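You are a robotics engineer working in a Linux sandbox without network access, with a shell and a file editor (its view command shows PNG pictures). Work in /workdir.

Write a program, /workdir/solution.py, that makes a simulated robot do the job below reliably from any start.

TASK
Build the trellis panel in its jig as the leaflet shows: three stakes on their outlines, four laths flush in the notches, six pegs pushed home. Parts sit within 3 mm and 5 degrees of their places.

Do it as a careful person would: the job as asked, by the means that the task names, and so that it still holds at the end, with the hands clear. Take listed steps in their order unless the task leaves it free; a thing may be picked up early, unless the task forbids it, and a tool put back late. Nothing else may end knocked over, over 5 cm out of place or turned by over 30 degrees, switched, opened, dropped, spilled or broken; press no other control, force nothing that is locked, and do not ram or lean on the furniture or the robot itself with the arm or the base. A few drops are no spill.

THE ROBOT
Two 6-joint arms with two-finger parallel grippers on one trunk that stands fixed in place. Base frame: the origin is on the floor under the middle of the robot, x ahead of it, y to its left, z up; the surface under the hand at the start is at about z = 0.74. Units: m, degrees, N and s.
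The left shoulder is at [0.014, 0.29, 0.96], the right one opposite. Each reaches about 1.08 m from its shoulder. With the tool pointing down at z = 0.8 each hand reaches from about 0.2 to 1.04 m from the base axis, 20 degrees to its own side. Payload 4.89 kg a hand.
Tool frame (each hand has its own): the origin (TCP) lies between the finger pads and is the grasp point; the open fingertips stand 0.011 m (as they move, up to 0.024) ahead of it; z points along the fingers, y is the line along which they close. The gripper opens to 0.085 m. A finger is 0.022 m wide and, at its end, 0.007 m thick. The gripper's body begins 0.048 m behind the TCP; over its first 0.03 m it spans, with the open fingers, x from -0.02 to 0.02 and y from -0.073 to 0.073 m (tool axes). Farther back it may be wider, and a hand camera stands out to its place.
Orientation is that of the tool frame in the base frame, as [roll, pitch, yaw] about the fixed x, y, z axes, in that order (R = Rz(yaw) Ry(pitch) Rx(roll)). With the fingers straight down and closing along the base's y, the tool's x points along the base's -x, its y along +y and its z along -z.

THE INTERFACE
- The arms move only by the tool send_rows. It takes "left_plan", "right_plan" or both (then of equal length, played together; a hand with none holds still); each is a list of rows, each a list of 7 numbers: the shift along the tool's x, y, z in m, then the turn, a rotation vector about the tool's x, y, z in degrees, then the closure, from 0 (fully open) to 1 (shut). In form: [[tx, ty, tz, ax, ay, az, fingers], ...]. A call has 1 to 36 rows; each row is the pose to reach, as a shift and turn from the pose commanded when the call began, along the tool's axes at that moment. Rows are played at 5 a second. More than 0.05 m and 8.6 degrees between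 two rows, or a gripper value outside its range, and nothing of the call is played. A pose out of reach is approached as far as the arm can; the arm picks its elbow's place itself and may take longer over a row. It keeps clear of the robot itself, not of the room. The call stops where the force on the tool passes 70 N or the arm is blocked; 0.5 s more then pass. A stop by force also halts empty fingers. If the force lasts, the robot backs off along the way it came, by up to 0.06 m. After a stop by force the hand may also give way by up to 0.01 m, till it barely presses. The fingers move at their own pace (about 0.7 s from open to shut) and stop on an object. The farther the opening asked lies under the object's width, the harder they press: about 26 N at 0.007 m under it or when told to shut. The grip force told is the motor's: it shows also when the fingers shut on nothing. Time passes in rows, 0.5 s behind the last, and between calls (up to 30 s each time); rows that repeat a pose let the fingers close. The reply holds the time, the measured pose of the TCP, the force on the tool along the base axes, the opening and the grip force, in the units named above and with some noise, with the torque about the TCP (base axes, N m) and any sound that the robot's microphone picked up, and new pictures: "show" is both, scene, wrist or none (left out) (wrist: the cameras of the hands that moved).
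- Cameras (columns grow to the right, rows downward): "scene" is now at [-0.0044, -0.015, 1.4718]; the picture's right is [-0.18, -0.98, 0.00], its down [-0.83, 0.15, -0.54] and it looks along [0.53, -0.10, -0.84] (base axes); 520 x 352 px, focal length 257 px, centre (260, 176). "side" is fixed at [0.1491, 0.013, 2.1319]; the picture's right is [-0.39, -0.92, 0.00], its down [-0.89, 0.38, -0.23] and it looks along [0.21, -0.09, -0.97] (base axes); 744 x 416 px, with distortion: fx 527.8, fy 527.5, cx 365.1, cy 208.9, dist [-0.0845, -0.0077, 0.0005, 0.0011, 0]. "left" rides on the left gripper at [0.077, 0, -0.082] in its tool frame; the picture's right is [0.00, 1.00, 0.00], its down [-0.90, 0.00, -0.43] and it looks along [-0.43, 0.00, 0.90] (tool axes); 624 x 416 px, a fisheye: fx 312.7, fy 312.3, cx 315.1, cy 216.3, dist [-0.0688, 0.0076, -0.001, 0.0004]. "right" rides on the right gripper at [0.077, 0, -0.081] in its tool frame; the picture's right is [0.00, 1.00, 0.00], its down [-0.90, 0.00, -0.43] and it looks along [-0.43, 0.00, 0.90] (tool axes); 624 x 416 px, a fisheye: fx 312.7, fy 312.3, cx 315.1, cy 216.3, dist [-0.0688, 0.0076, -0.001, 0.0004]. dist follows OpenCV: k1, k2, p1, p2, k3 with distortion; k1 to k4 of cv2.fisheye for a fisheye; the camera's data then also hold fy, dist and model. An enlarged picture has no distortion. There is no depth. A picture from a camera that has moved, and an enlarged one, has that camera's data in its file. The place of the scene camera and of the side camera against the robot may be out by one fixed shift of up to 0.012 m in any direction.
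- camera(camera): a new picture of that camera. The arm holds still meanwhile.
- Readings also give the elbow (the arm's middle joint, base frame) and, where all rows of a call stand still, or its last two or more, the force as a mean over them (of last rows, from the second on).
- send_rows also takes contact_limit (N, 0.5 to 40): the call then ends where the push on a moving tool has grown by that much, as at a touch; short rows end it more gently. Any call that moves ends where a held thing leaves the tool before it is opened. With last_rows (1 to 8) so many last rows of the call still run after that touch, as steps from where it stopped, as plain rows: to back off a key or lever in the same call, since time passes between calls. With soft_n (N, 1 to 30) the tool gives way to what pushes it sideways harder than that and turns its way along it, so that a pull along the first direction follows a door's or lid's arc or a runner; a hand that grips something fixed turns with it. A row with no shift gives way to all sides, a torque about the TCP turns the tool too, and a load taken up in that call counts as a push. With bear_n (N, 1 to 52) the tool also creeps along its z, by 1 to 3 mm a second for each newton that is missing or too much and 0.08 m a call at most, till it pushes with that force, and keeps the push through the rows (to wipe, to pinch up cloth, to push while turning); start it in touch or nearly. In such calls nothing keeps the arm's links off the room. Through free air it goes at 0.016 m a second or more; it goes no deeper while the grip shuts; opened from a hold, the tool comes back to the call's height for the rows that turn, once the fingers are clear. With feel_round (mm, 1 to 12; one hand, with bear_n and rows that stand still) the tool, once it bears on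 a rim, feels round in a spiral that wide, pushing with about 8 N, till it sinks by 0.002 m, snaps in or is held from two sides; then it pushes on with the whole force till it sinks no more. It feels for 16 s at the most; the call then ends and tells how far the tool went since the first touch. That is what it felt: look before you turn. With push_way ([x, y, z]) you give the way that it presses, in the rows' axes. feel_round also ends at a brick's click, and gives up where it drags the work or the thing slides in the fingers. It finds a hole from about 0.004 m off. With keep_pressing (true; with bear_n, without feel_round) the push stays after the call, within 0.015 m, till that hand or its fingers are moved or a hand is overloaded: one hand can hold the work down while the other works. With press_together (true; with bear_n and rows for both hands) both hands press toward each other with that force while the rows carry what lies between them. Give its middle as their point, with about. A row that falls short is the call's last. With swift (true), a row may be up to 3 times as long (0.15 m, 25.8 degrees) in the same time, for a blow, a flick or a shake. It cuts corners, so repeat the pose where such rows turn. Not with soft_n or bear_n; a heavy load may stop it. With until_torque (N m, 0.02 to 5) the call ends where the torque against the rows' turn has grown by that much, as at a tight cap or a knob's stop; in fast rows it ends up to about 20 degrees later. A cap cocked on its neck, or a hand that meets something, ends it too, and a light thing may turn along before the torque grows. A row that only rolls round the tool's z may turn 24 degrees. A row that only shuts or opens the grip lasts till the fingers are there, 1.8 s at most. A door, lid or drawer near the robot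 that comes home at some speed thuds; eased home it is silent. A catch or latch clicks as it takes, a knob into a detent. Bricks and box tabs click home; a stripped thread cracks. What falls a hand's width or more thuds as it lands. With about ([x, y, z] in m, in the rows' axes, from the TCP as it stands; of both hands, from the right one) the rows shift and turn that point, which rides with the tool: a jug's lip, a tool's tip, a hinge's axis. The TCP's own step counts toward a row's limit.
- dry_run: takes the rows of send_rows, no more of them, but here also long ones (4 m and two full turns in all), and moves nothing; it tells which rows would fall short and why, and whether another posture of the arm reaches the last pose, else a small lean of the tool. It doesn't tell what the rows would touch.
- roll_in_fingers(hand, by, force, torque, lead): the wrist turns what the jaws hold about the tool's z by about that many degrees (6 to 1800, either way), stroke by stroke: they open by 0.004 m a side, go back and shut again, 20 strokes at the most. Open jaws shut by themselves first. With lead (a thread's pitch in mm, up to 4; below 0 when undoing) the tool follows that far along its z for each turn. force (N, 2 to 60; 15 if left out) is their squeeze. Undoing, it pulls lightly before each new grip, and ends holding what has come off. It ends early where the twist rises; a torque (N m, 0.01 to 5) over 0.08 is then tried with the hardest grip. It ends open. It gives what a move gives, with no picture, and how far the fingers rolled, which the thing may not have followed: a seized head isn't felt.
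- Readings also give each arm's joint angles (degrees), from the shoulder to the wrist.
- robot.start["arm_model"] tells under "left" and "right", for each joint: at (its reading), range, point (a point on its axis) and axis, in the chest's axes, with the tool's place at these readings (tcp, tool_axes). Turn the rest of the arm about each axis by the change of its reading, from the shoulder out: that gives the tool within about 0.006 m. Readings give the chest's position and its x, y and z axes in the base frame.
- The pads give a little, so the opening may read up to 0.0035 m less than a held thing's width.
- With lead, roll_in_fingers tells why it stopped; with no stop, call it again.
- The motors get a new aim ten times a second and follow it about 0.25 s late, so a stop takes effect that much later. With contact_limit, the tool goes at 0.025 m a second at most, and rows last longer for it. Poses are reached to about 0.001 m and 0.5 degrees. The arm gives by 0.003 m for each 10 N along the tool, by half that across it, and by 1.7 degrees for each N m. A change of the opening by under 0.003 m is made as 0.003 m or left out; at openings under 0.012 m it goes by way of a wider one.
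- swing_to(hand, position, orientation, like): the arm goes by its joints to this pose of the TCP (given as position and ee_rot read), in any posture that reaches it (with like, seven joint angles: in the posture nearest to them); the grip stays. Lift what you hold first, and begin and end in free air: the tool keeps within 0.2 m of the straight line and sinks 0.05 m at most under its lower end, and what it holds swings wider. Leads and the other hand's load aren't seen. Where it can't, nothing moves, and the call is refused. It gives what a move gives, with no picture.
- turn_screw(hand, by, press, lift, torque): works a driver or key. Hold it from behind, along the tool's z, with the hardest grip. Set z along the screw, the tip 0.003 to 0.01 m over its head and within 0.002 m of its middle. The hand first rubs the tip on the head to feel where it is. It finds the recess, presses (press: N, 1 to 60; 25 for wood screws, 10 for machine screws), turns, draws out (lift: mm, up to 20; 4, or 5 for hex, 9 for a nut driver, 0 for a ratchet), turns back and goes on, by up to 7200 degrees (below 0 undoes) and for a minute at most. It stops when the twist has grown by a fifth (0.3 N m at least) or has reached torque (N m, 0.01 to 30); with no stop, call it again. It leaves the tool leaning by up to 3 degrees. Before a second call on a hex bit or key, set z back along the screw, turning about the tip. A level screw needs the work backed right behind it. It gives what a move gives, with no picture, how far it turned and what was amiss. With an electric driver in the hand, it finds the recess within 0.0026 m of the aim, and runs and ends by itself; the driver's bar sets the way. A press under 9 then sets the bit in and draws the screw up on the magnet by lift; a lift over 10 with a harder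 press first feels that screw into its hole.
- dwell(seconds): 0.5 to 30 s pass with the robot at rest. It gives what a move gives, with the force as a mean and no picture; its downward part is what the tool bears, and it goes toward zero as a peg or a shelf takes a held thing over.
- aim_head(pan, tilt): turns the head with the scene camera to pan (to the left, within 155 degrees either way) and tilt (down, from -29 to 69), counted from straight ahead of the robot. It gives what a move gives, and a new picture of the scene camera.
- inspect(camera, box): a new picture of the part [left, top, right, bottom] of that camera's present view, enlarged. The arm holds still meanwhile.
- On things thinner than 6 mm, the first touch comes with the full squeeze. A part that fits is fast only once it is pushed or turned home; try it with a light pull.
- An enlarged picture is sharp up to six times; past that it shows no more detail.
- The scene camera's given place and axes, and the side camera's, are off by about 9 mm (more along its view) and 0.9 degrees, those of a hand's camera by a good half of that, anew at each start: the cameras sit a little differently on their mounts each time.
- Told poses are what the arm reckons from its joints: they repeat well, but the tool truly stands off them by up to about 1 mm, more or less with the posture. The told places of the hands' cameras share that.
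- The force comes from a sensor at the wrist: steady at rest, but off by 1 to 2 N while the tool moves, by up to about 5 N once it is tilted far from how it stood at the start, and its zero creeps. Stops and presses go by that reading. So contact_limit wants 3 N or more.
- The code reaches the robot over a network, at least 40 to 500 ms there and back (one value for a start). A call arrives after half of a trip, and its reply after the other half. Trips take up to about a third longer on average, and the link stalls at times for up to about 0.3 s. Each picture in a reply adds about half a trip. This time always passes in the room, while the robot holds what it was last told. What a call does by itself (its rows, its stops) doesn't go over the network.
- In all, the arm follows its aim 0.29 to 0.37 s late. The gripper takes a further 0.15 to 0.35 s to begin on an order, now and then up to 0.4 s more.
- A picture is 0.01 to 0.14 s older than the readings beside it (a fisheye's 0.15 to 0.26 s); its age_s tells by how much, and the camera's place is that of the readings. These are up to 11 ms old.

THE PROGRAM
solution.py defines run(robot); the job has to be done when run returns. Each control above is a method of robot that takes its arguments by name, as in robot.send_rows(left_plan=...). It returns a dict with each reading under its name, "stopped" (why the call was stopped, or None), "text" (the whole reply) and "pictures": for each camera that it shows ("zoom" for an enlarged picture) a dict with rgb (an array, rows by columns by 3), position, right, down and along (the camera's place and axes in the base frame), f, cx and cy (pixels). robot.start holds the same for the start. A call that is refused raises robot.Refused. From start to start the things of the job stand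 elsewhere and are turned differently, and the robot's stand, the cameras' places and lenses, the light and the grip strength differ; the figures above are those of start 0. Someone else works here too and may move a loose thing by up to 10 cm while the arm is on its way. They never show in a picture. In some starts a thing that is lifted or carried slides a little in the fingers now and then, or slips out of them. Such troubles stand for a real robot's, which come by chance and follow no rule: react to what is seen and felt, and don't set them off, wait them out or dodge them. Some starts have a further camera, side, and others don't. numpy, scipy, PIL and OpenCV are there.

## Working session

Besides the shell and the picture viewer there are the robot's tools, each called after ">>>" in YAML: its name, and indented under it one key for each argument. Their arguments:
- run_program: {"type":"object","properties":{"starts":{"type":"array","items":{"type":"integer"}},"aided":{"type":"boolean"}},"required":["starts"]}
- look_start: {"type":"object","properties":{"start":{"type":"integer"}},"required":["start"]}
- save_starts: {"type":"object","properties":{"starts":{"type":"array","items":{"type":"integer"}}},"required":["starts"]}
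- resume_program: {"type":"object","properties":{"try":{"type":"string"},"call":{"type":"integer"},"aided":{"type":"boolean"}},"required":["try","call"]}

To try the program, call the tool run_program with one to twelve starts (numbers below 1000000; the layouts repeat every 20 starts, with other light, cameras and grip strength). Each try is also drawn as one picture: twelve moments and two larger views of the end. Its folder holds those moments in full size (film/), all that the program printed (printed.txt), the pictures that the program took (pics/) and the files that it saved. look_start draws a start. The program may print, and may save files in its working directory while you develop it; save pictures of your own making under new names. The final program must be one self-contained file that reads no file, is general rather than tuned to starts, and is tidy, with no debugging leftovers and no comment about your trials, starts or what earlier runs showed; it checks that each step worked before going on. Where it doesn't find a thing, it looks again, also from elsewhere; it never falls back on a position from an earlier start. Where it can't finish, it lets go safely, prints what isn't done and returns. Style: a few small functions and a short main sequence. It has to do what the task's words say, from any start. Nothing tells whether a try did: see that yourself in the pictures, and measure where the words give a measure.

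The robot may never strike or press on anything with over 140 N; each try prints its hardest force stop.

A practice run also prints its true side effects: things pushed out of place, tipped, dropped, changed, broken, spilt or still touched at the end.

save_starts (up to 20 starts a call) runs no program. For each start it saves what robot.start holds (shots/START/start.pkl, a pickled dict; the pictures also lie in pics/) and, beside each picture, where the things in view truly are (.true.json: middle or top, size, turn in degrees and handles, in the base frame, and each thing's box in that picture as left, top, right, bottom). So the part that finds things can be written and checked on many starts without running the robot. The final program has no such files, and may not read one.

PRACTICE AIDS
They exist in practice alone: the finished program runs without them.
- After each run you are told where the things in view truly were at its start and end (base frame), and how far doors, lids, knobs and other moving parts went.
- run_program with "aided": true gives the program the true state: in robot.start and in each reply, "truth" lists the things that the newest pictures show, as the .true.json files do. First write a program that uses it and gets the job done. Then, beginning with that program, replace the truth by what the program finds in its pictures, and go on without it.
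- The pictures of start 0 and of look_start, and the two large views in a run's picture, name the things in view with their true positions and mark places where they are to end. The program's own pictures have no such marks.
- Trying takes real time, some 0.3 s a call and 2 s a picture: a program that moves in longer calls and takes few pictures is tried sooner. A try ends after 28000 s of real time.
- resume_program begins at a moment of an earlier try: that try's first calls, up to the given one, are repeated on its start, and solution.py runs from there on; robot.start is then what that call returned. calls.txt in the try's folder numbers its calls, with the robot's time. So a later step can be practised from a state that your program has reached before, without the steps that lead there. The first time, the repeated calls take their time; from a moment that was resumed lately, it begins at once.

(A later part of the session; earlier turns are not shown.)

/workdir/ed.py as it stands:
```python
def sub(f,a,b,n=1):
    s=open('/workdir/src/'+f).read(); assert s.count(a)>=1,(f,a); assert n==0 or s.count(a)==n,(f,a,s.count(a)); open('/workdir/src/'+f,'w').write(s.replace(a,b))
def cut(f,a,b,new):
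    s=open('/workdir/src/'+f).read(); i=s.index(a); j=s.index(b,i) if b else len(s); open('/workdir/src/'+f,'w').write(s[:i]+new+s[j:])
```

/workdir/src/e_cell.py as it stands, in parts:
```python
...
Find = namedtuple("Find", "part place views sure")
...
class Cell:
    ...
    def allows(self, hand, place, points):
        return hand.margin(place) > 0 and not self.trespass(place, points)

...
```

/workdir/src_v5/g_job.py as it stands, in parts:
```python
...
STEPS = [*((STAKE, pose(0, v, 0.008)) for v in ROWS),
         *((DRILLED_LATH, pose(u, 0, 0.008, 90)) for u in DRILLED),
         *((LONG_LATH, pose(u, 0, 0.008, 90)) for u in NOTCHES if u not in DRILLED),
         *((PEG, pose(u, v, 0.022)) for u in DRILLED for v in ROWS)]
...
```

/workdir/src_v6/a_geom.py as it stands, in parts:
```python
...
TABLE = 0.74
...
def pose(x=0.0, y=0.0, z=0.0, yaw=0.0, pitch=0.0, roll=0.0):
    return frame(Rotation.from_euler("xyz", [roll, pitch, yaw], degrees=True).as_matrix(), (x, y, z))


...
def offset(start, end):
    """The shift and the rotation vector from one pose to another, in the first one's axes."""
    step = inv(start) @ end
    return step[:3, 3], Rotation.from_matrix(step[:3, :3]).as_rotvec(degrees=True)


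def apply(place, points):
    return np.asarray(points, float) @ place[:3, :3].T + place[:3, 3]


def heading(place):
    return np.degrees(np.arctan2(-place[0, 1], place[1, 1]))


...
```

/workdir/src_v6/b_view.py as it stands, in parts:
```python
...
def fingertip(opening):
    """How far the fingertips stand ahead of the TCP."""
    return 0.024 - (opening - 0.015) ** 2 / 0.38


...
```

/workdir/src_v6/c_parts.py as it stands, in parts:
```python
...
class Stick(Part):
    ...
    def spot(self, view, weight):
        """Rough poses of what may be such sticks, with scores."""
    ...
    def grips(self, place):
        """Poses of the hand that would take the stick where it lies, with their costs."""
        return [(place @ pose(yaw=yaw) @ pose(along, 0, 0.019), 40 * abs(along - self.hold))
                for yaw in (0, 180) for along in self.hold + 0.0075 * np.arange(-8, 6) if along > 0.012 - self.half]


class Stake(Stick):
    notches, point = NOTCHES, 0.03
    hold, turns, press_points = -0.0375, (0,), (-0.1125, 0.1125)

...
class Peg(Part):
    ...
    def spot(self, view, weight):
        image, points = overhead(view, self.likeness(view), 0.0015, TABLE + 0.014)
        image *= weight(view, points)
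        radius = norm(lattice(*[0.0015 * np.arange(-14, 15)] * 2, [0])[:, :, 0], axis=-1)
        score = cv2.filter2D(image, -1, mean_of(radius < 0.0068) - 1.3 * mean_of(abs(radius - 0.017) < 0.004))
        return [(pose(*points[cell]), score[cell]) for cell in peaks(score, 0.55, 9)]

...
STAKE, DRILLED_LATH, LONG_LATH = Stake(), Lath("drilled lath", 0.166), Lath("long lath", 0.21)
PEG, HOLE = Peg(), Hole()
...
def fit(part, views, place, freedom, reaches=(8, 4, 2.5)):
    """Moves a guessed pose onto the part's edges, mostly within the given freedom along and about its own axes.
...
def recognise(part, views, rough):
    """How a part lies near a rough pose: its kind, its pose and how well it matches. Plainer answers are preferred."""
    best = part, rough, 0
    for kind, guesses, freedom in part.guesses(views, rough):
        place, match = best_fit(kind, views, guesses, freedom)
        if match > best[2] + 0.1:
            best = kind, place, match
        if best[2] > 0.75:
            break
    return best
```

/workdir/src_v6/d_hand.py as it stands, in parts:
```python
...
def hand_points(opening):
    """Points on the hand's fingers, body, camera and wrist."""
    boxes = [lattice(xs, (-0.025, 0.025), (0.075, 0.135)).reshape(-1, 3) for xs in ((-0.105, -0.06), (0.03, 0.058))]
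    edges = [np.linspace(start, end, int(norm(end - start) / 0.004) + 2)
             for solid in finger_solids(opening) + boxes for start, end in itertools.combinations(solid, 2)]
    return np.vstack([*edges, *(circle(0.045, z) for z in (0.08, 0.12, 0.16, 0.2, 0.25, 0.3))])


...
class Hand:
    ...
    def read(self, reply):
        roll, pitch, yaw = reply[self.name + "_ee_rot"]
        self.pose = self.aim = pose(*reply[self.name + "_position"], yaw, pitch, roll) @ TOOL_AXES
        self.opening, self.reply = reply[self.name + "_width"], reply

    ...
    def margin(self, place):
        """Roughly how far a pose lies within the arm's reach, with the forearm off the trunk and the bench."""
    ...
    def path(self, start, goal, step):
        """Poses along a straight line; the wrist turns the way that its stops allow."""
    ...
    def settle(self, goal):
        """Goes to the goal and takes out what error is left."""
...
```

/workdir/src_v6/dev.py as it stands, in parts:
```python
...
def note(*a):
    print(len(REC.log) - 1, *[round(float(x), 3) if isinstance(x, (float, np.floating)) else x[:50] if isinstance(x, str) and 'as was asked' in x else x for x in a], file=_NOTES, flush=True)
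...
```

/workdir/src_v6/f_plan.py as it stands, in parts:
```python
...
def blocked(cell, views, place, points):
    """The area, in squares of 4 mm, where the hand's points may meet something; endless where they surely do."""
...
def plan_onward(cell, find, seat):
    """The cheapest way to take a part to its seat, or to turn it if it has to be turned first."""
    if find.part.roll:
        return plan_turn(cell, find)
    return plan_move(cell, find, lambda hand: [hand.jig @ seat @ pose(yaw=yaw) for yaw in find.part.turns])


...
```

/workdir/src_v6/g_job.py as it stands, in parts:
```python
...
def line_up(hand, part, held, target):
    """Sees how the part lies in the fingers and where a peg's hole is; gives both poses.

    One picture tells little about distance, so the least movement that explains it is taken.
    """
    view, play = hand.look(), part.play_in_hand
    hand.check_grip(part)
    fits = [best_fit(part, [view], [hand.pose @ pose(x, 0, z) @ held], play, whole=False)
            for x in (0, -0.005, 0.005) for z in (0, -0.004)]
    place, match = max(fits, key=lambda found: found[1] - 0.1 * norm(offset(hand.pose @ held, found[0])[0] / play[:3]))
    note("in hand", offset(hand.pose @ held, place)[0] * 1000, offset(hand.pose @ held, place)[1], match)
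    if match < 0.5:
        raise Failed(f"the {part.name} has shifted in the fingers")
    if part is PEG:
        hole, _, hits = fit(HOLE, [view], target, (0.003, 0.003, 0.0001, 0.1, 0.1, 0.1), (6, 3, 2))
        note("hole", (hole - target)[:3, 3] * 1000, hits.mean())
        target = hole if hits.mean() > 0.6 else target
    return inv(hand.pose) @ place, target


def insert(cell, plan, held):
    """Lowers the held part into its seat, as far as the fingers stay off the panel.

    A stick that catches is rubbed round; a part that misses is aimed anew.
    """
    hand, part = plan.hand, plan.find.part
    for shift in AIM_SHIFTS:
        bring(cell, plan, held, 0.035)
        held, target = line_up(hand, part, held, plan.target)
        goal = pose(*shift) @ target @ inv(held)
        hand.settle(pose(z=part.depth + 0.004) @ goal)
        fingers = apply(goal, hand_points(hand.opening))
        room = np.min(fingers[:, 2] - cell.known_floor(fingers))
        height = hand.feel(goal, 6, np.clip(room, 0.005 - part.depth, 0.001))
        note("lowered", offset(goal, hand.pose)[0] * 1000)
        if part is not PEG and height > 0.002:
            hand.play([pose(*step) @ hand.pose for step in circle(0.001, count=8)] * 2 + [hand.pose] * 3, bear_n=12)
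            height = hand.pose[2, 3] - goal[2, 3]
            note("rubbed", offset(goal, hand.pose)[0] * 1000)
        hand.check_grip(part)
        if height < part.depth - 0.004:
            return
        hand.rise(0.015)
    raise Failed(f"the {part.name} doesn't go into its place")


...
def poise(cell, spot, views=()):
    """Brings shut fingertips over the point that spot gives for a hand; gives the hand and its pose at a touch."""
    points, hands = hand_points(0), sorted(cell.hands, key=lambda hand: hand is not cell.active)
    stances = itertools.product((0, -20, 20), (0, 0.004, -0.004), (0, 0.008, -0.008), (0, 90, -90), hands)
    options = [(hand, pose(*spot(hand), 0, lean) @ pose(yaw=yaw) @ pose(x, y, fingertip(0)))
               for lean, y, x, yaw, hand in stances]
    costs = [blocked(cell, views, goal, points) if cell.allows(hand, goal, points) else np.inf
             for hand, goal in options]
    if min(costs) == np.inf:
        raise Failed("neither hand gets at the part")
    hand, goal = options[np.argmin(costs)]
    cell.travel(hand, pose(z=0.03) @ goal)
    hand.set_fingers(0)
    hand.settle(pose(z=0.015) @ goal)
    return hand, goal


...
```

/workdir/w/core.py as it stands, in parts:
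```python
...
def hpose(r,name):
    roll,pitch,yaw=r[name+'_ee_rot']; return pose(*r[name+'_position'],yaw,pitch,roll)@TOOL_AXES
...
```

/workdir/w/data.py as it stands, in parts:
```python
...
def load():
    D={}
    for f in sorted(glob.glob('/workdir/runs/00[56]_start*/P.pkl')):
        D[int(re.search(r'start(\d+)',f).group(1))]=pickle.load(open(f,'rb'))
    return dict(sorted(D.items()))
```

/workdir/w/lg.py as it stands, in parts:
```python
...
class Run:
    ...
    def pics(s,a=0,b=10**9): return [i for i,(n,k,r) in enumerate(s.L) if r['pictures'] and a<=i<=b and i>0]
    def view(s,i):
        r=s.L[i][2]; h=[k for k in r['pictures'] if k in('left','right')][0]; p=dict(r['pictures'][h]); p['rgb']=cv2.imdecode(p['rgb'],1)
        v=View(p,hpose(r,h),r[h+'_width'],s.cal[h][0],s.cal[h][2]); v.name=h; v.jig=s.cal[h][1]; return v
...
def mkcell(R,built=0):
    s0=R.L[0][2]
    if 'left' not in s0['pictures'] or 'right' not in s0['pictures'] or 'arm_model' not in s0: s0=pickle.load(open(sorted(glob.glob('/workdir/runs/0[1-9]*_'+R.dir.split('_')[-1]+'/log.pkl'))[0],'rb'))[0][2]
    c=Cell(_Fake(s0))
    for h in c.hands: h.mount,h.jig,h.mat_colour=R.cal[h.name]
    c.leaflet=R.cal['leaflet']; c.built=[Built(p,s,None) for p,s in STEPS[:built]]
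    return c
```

```bash
cd /workdir && cat > /tmp/e.py <<'E'
from ed import *
f='c_parts.py'
sub(f,'''        """Poses of the hand that would take the stick where it lies, with their costs."""
        return [(place @ pose(yaw=yaw) @ pose(along, 0, 0.019), 40 * abs(along - self.hold))
                for yaw in (0, 180) for along in self.hold + 0.0075 * np.arange(-8, 6) if along > 0.012 - self.half]
''','''        """Poses of the hand that would take the stick where it lies, with their costs.

        A stick that lies rolled isn't taken at a notch, where a finger could wedge.
        """
        return [(place @ pose(way * along, 0, 0.019, 90 - 90 * way), 40 * abs(along - self.hold))
                for way in (1, -1) for along in self.hold + 0.0075 * np.arange(-8, 6)
                if along > 0.012 - self.half and (not self.roll or abs(way * along - self.notches).min() > 0.004)]
''')
sub(f,'''    """How a part lies near a rough pose: its kind, its pose and how well it matches. Plainer answers are preferred."""
''','''    """How a part lies near a rough pose: its kind, its pose and how well it matches.

    Plainer answers are preferred, and so are those that don't reach into the bench.
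    """
''')
sub(f,'''        if match > best[2] + 0.1:
''','''        sunk = max(TABLE - apply(place, kind.corners)[:, 2].min(), 0)
        if match > best[2] + 0.1 + 100 * sunk:
''')
f='g_job.py'
sub(f,'''    One picture tells little about distance, so the least movement that explains it is taken.
''','''    One picture tells little about distance, so the least movement that explains it is taken.
    Only the edges that run across a stick show that it hasn't slid along its length.
''')
sub(f,'''    note("in hand", offset(hand.pose @ held, place)[0] * 1000, offset(hand.pose @ held, place)[1], match)
    if match < 0.5:
''','''    _, points, hits = fit(part, [view], place, play, (2,))
    across = hits[abs(points[:, 1]) < 0.006]
    note("in hand", offset(hand.pose @ held, place)[0] * 1000, offset(hand.pose @ held, place)[1], match, across.sum(), len(across))
    if match < 0.5 or across.sum() < 0.45 * len(across):
''')
sub(f,'''        hand.settle(pose(z=part.depth + 0.004) @ goal)
''','''        hand.settle(pose(z=0.018) @ goal)
''')
cut(f,'''    """Brings shut fingertips over''','''    if min(costs) == np.inf:''','''    """Brings shut fingertips over the point that spot gives for a hand; gives the hand and its pose at a touch.

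    Where the hand can't stand upright, it leans and touches with an edge of the fingertips.
    """
    points, hands = hand_points(0), sorted(cell.hands, key=lambda hand: hand is not cell.active)
    stances = [pose(yaw=yaw) @ pose(x, y) for y in (0, 0.004, -0.004) for x in (0, 0.008, -0.008) for yaw in (0, 90, -90)]
    stances += [pose(pitch=-20 * side) @ pose(side * half, 0, 0, yaw)
                for side in (1, -1) for half, yaw in ((0.011, 0), (0.007, 90), (0.007, -90))]
    options = [(hand, pose(*spot(hand)) @ stance @ pose(z=fingertip(0))) for stance in stances for hand in hands]
    costs = [blocked(cell, views, goal, points) + 300 * (1 - goal[2, 2]) if cell.allows(hand, goal, points) else np.inf
             for hand, goal in options]
''')
E
PYTHONPATH=. python /tmp/e.py; awk 'length>120 && !/note\(/' src/[a-g]_*.py; cd w; cat > /tmp/t.py <<'E'
import sys; sys.path.insert(0,'/workdir/w')
from lg import *
import re,gc
n=0
for d in sorted(glob.glob('/workdir/runs/03[5-9]_*')+glob.glob('/workdir/runs/04*')):
    try: N=open(d+'/notes.txt').read().split('\n'); R=Run(d.split('/')[-1])
    except Exception: continue
    for l in N:
        m=re.match(r'(\d+) pressed',l)
        if m:
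            n+=1
            _,kw,r=R.L[int(m[1])]; hn='left' if 'left_plan' in kw else 'right'; P=hpose(r,hn)
            if P[2,2]<0.99: print(d[14:],l,hn,P[:3,3],P[:3,2],round(heading(P)))
    del R; gc.collect()
print(n)
E
python /tmp/t.py
```

```text
    stances = [pose(yaw=yaw) @ pose(x, y) for y in (0, 0.004, -0.004) for x in (0, 0.008, -0.008) for yaw in (0, 90, -90)]
798
```

```bash
cd /workdir && cat > /tmp/e.py <<'E'
from ed import *
sub('g_job.py','''    stances = [pose(yaw=yaw) @ pose(x, y) for y in (0, 0.004, -0.004) for x in (0, 0.008, -0.008) for yaw in (0, 90, -90)]
''','''    stances = [pose(yaw=yaw) @ pose(x, y)
               for y, x, yaw in itertools.product((0, 0.004, -0.004), (0, 0.008, -0.008), (0, 90, -90))]
''')
E
PYTHONPATH=. python /tmp/e.py; cd w; cat > /tmp/t.py <<'E'
import sys; sys.path.insert(0,'/workdir/w')
from lg import *
import re,gc
P={'stake':STAKE,'drilled lath':DRILLED_LATH,'long lath':LONG_LATH}
cases='031_start40:136 031_start42:410 031_start56:170 035_start38:166 035_start60:326 035_start69:82 035_start76:59 039_start81:60 039_start81:180 039_start93:88 040_start100:164 040_start109:136 041_start120:165 041_start120:231 041_start120:272 041_start120:310 041_start120:543 041_start123:143'.split()
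for cs in cases:
    run,i=cs.split(':'); i=int(i); R=Run(run)
    l=[l for l in open(R.dir+'/notes.txt') if l.startswith(f'{i} examined')][0]
    m=re.match(r'(\d+) examined (stake|drilled lath|long lath) \[(.*?)\] \[(.*?)\] (\S+) \[(.*?)\] (\S+) (\S+)$',l.strip())
    views=[R.view(k) for k in R.pics(0,i)[-3:]]
    rough=pose(*np.array(m[3].split(),float)/1000,round(float(m[5])/2.5)*2.5%180)
    kind,place,match=recognise(P[m[2]],views,rough)
    print(cs,'old',m[4],m[6],m[7],m[8],'| new',place[:3,3]*1000,round(heading(place)),place[2,:3],kind.roll,round(match,2),flush=True)
    if cs=='041_start120:165':
        c=mkcell(R,2); p=plan_onward(c,Find(kind,place,views,True),STEPS[2][1]); print('   plan',p.cost,p.hand and p.hand.name,p.hand and p.hand.margin(p.grip))
E
time python /tmp/t.py
```

```text
031_start40:136 old  318.01 -296.43  747.86  0.   -0.13  0.99 0 0.896 | new [ 317.7  -296.45  747.93] 87 [ 0. -0.  1.] 0 0.72
031_start42:410 old 507.14   5.31 768.05  0.11 -0.01  0.99 0 0.836 | new [507.14   5.33 767.79] 13 [ 0.11 -0.01  0.99] 0 0.83
031_start56:170 old  610.18 -155.49  773.71 -0.14  0.01  0.99 0 0.814 | new [ 610.22 -155.53  773.59] -175 [-0.14  0.02  0.99] 0 0.84
035_start38:166 old  562.12 -131.96  746.65 -0.   -0.13  0.99 0 0.854 | new [ 561.41 -131.86  747.89] 90 [ 0. -0.  1.] 0 0.75
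035_start60:326 old  318.01 -296.1   748.72  0.   -0.15  0.99 0 0.816 | new [ 317.71 -296.17  748.02] 88 [-0. -0.  1.] 0 0.66
035_start69:82 old 463.31 -29.75 747.17  0.   -0.07  1.   0 0.86 | new [462.96 -29.49 747.9 ] 86 [-0. -0.  1.] 0 0.74
035_start76:59 old 575.1  -23.99 747.56 -0.   -0.08  1.   0 0.859 | new [574.82 -23.92 747.97] 91 [ 0. -0.  1.] 0 0.74
039_start81:60 old 570.34  -2.   746.56  0.   -0.21  0.98 0 0.823 | new [569.43  -1.74 747.93] 91 [ 0. -0.  1.] 0 0.72
039_start81:180 old 569.82  -1.32 746.83  0.   -0.09  1.   0 0.851 | new [569.3   -1.39 747.87] 91 [ 0. -0.  1.] 0 0.72
039_start93:88 old 560.3   60.82 747.68 -0.   -0.14  0.99 0 0.842 | new [559.91  60.84 748.06] 88 [-0. -0.  1.] 0 0.74
040_start100:164 old  318.92 -295.81  748.06  0.   -0.16  0.99 0 0.877 | new [ 318.59 -295.9   747.97] 88 [ 0. -0.  1.] 0 0.67
040_start109:136 old 409.75 -58.98 746.83 -0.   -0.18  0.98 0 0.869 | new [409.08 -58.96 747.93] 92 [ 0. -0.  1.] 0 0.74
041_start120:165 old  317.59 -295.9   747.31 -0.   -0.17  0.99 0 0.828 | new [ 317.33 -295.77  747.91] 87 [ 0. -0.  1.] 0 0.71
   plan 0.8331294025842874 right 0.06346911363844807
041_start120:231 old  328.35 -295.49  747.91  0. -0.  1. 90 0.73 | new [ 328.35 -295.5   747.91] 86 [ 0. -0.  1.] 90 0.73
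041_start120:272 old  328.75 -295.57  745.43 -0.    0.21  0.98 60 0.838 | new [ 328.28 -295.59  747.91] 86 [ 0. -0.  1.] 90 0.72
041_start120:310 old  305.64 -294.79  746.55  0.01 -0.13  0.99 90 0.801 | new [ 306.02 -295.08  747.94] 86 [-0. -0.  1.] 90 0.46
041_start120:543 old 500.85 -64.24 768.76 0.   0.02 1.   30 0.813 | new [500.86 -64.24 768.75] 178 [0.   0.02 1.  ] 30 0.82
041_start123:143 old 468.12 119.68 746.05 -0.   -0.14  0.99 0 0.847 | new [467.22 119.77 747.78] 90 [ 0. -0.  1.] 0 0.74
real	6m17.023s
user	6m13.925s
sys	0m1.257s
```

```bash
cd /workdir && cat > /tmp/e.py <<'E'
from ed import *
sub('c_parts.py','''        sunk = max(TABLE - apply(place, kind.corners)[:, 2].min(), 0)
''','''        sunk = np.clip(TABLE - apply(place, kind.corners)[:, 2].min(), 0, 0.002)
''')
E
PYTHONPATH=. python /tmp/e.py; cd w; cat > /tmp/t.py <<'E'
import sys; sys.path.insert(0,'/workdir/w')
from lg import *
import core,re,gc
P={'stake':STAKE,'drilled lath':DRILLED_LATH,'long lath':LONG_LATH,'peg':PEG}
out=pickle.load(open('inhand.pkl','rb'))
class H:
    def __init__(s,v): s.v=v; s.pose=v.hand_pose
    def look(s): return s.v
    def check_grip(s,p): pass
last=[]
core.note=lambda *a: last.append(a)
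res={}
cur=None
for k,o in enumerate(out):
    if cur!=o[0]: R=Run(o[0]); cur=o[0]; gc.collect()
    v=R.view(o[1]); part=P[o[2]]
    for sl in ((0,) if k%6 else (0,0.004,-0.007,0.012,-0.02,0.035,-0.055,0.06)):
        held=pose(sl)@inv(v.hand_pose)@o[3]
        try: h,_=line_up(H(v),part,held,np.eye(4)); ok=True
        except Failed: ok=False
        a=last[-1]; err=(h-inv(v.hand_pose)@o[3])[0,3]*1000 if ok else np.nan
        res.setdefault((o[2],sl),[]).append((ok,a[4]/max(a[5],1),err,a[5]))
        if sl==0 and (not ok or a[4]<0.7*a[5]): print(o[0],o[1],o[2],ok,a[3:],flush=True)
for k,r in sorted(res.items()):
    r=np.array(r,float); print(k,len(r),'accepted',int(r[:,0].sum()),'wrongly',int((abs(r[:,2])>2).sum()),'share',np.percentile(r[:,1],[0,10,50,90,100]),'n',r[:,3].min())
E
time python /tmp/t.py
```

```text
039_start81 83 stake True (np.float64(0.9516129032258065), np.int64(8), 12)
039_start81 196 stake True (np.float64(0.9215686274509803), np.int64(6), 12)
039_start88 139 stake True (np.float64(0.8646616541353384), np.int64(10), 18)
040_start100 179 stake False (np.float64(0.1111111111111111), np.int64(2), 6)
040_start109 213 stake True (np.float64(0.8920863309352518), np.int64(8), 12)
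041_start120 460 drilled lath False (np.float64(0.82), np.int64(0), 5)
('drilled lath', -0.055) 12 accepted 3 wrongly 3 share [0. 0. 0. 0. 0.] n 0.0
('drilled lath', -0.02) 12 accepted 1 wrongly 1 share [0.  0.  0.  0.2 1. ] n 5.0
('drilled lath', -0.007) 12 accepted 12 wrongly 0 share [1. 1. 1. 1. 1.] n 5.0
('drilled lath', 0) 66 accepted 65 wrongly 0 share [0. 1. 1. 1. 1.] n 5.0
('drilled lath', 0.004) 12 accepted 12 wrongly 2 share [1. 1. 1. 1. 1.] n 5.0
('drilled lath', 0.012) 12 accepted 3 wrongly 3 share [0. 0. 0. 1. 1.] n 5.0
('drilled lath', 0.035) 12 accepted 0 wrongly 0 share [0.  0.2 0.4 0.4 0.4] n 5.0
('drilled lath', 0.06) 12 accepted 0 wrongly 0 share [0.  0.  0.  0.  0.2] n 5.0
('long lath', -0.055) 11 accepted 11 wrongly 11 share [0. 0. 0. 0. 0.] n 0.0
('long lath', -0.02) 11 accepted 2 wrongly 2 share [0. 0. 0. 0. 0.] n 0.0
('long lath', -0.007) 11 accepted 11 wrongly 0 share [1. 1. 1. 1. 1.] n 5.0
('long lath', 0) 64 accepted 64 wrongly 0 share [0.89 1.   1.   1.   1.  ] n 5.0
('long lath', 0.004) 11 accepted 11 wrongly 0 share [1. 1. 1. 1. 1.] n 5.0
('long lath', 0.012) 11 accepted 0 wrongly 0 share [0. 0. 0. 0. 0.] n 5.0
('long lath', 0.035) 11 accepted 0 wrongly 0 share [0. 0. 0. 0. 0.] n 5.0
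('long lath', 0.06) 11 accepted 0 wrongly 0 share [0. 0. 0. 0. 0.] n 5.0
('stake', -0.055) 16 accepted 3 wrongly 3 share [0.08 0.14 0.38 0.5  0.56] n 12.0
('stake', -0.02) 16 accepted 0 wrongly 0 share [0.   0.   0.04 0.25 0.33] n 6.0
('stake', -0.007) 16 accepted 15 wrongly 0 share [0.   0.53 1.   1.   1.  ] n 12.0
('stake', 0) 99 accepted 98 wrongly 2 share [0.33 0.92 1.   1.   1.  ] n 6.0
('stake', 0.004) 16 accepted 16 wrongly 1 share [0.5  0.92 1.   1.   1.  ] n 12.0
('stake', 0.012) 16 accepted 7 wrongly 2 share [0.   0.1  0.17 1.   1.  ] n 12.0
('stake', 0.035) 16 accepted 0 wrongly 0 share [0.   0.   0.03 0.21 0.25] n 12.0
('stake', 0.06) 16 accepted 0 wrongly 0 share [0.   0.   0.   0.13 0.19] n 15.0
real	4m9.353s
user	4m7.119s
sys	0m1.347s
```

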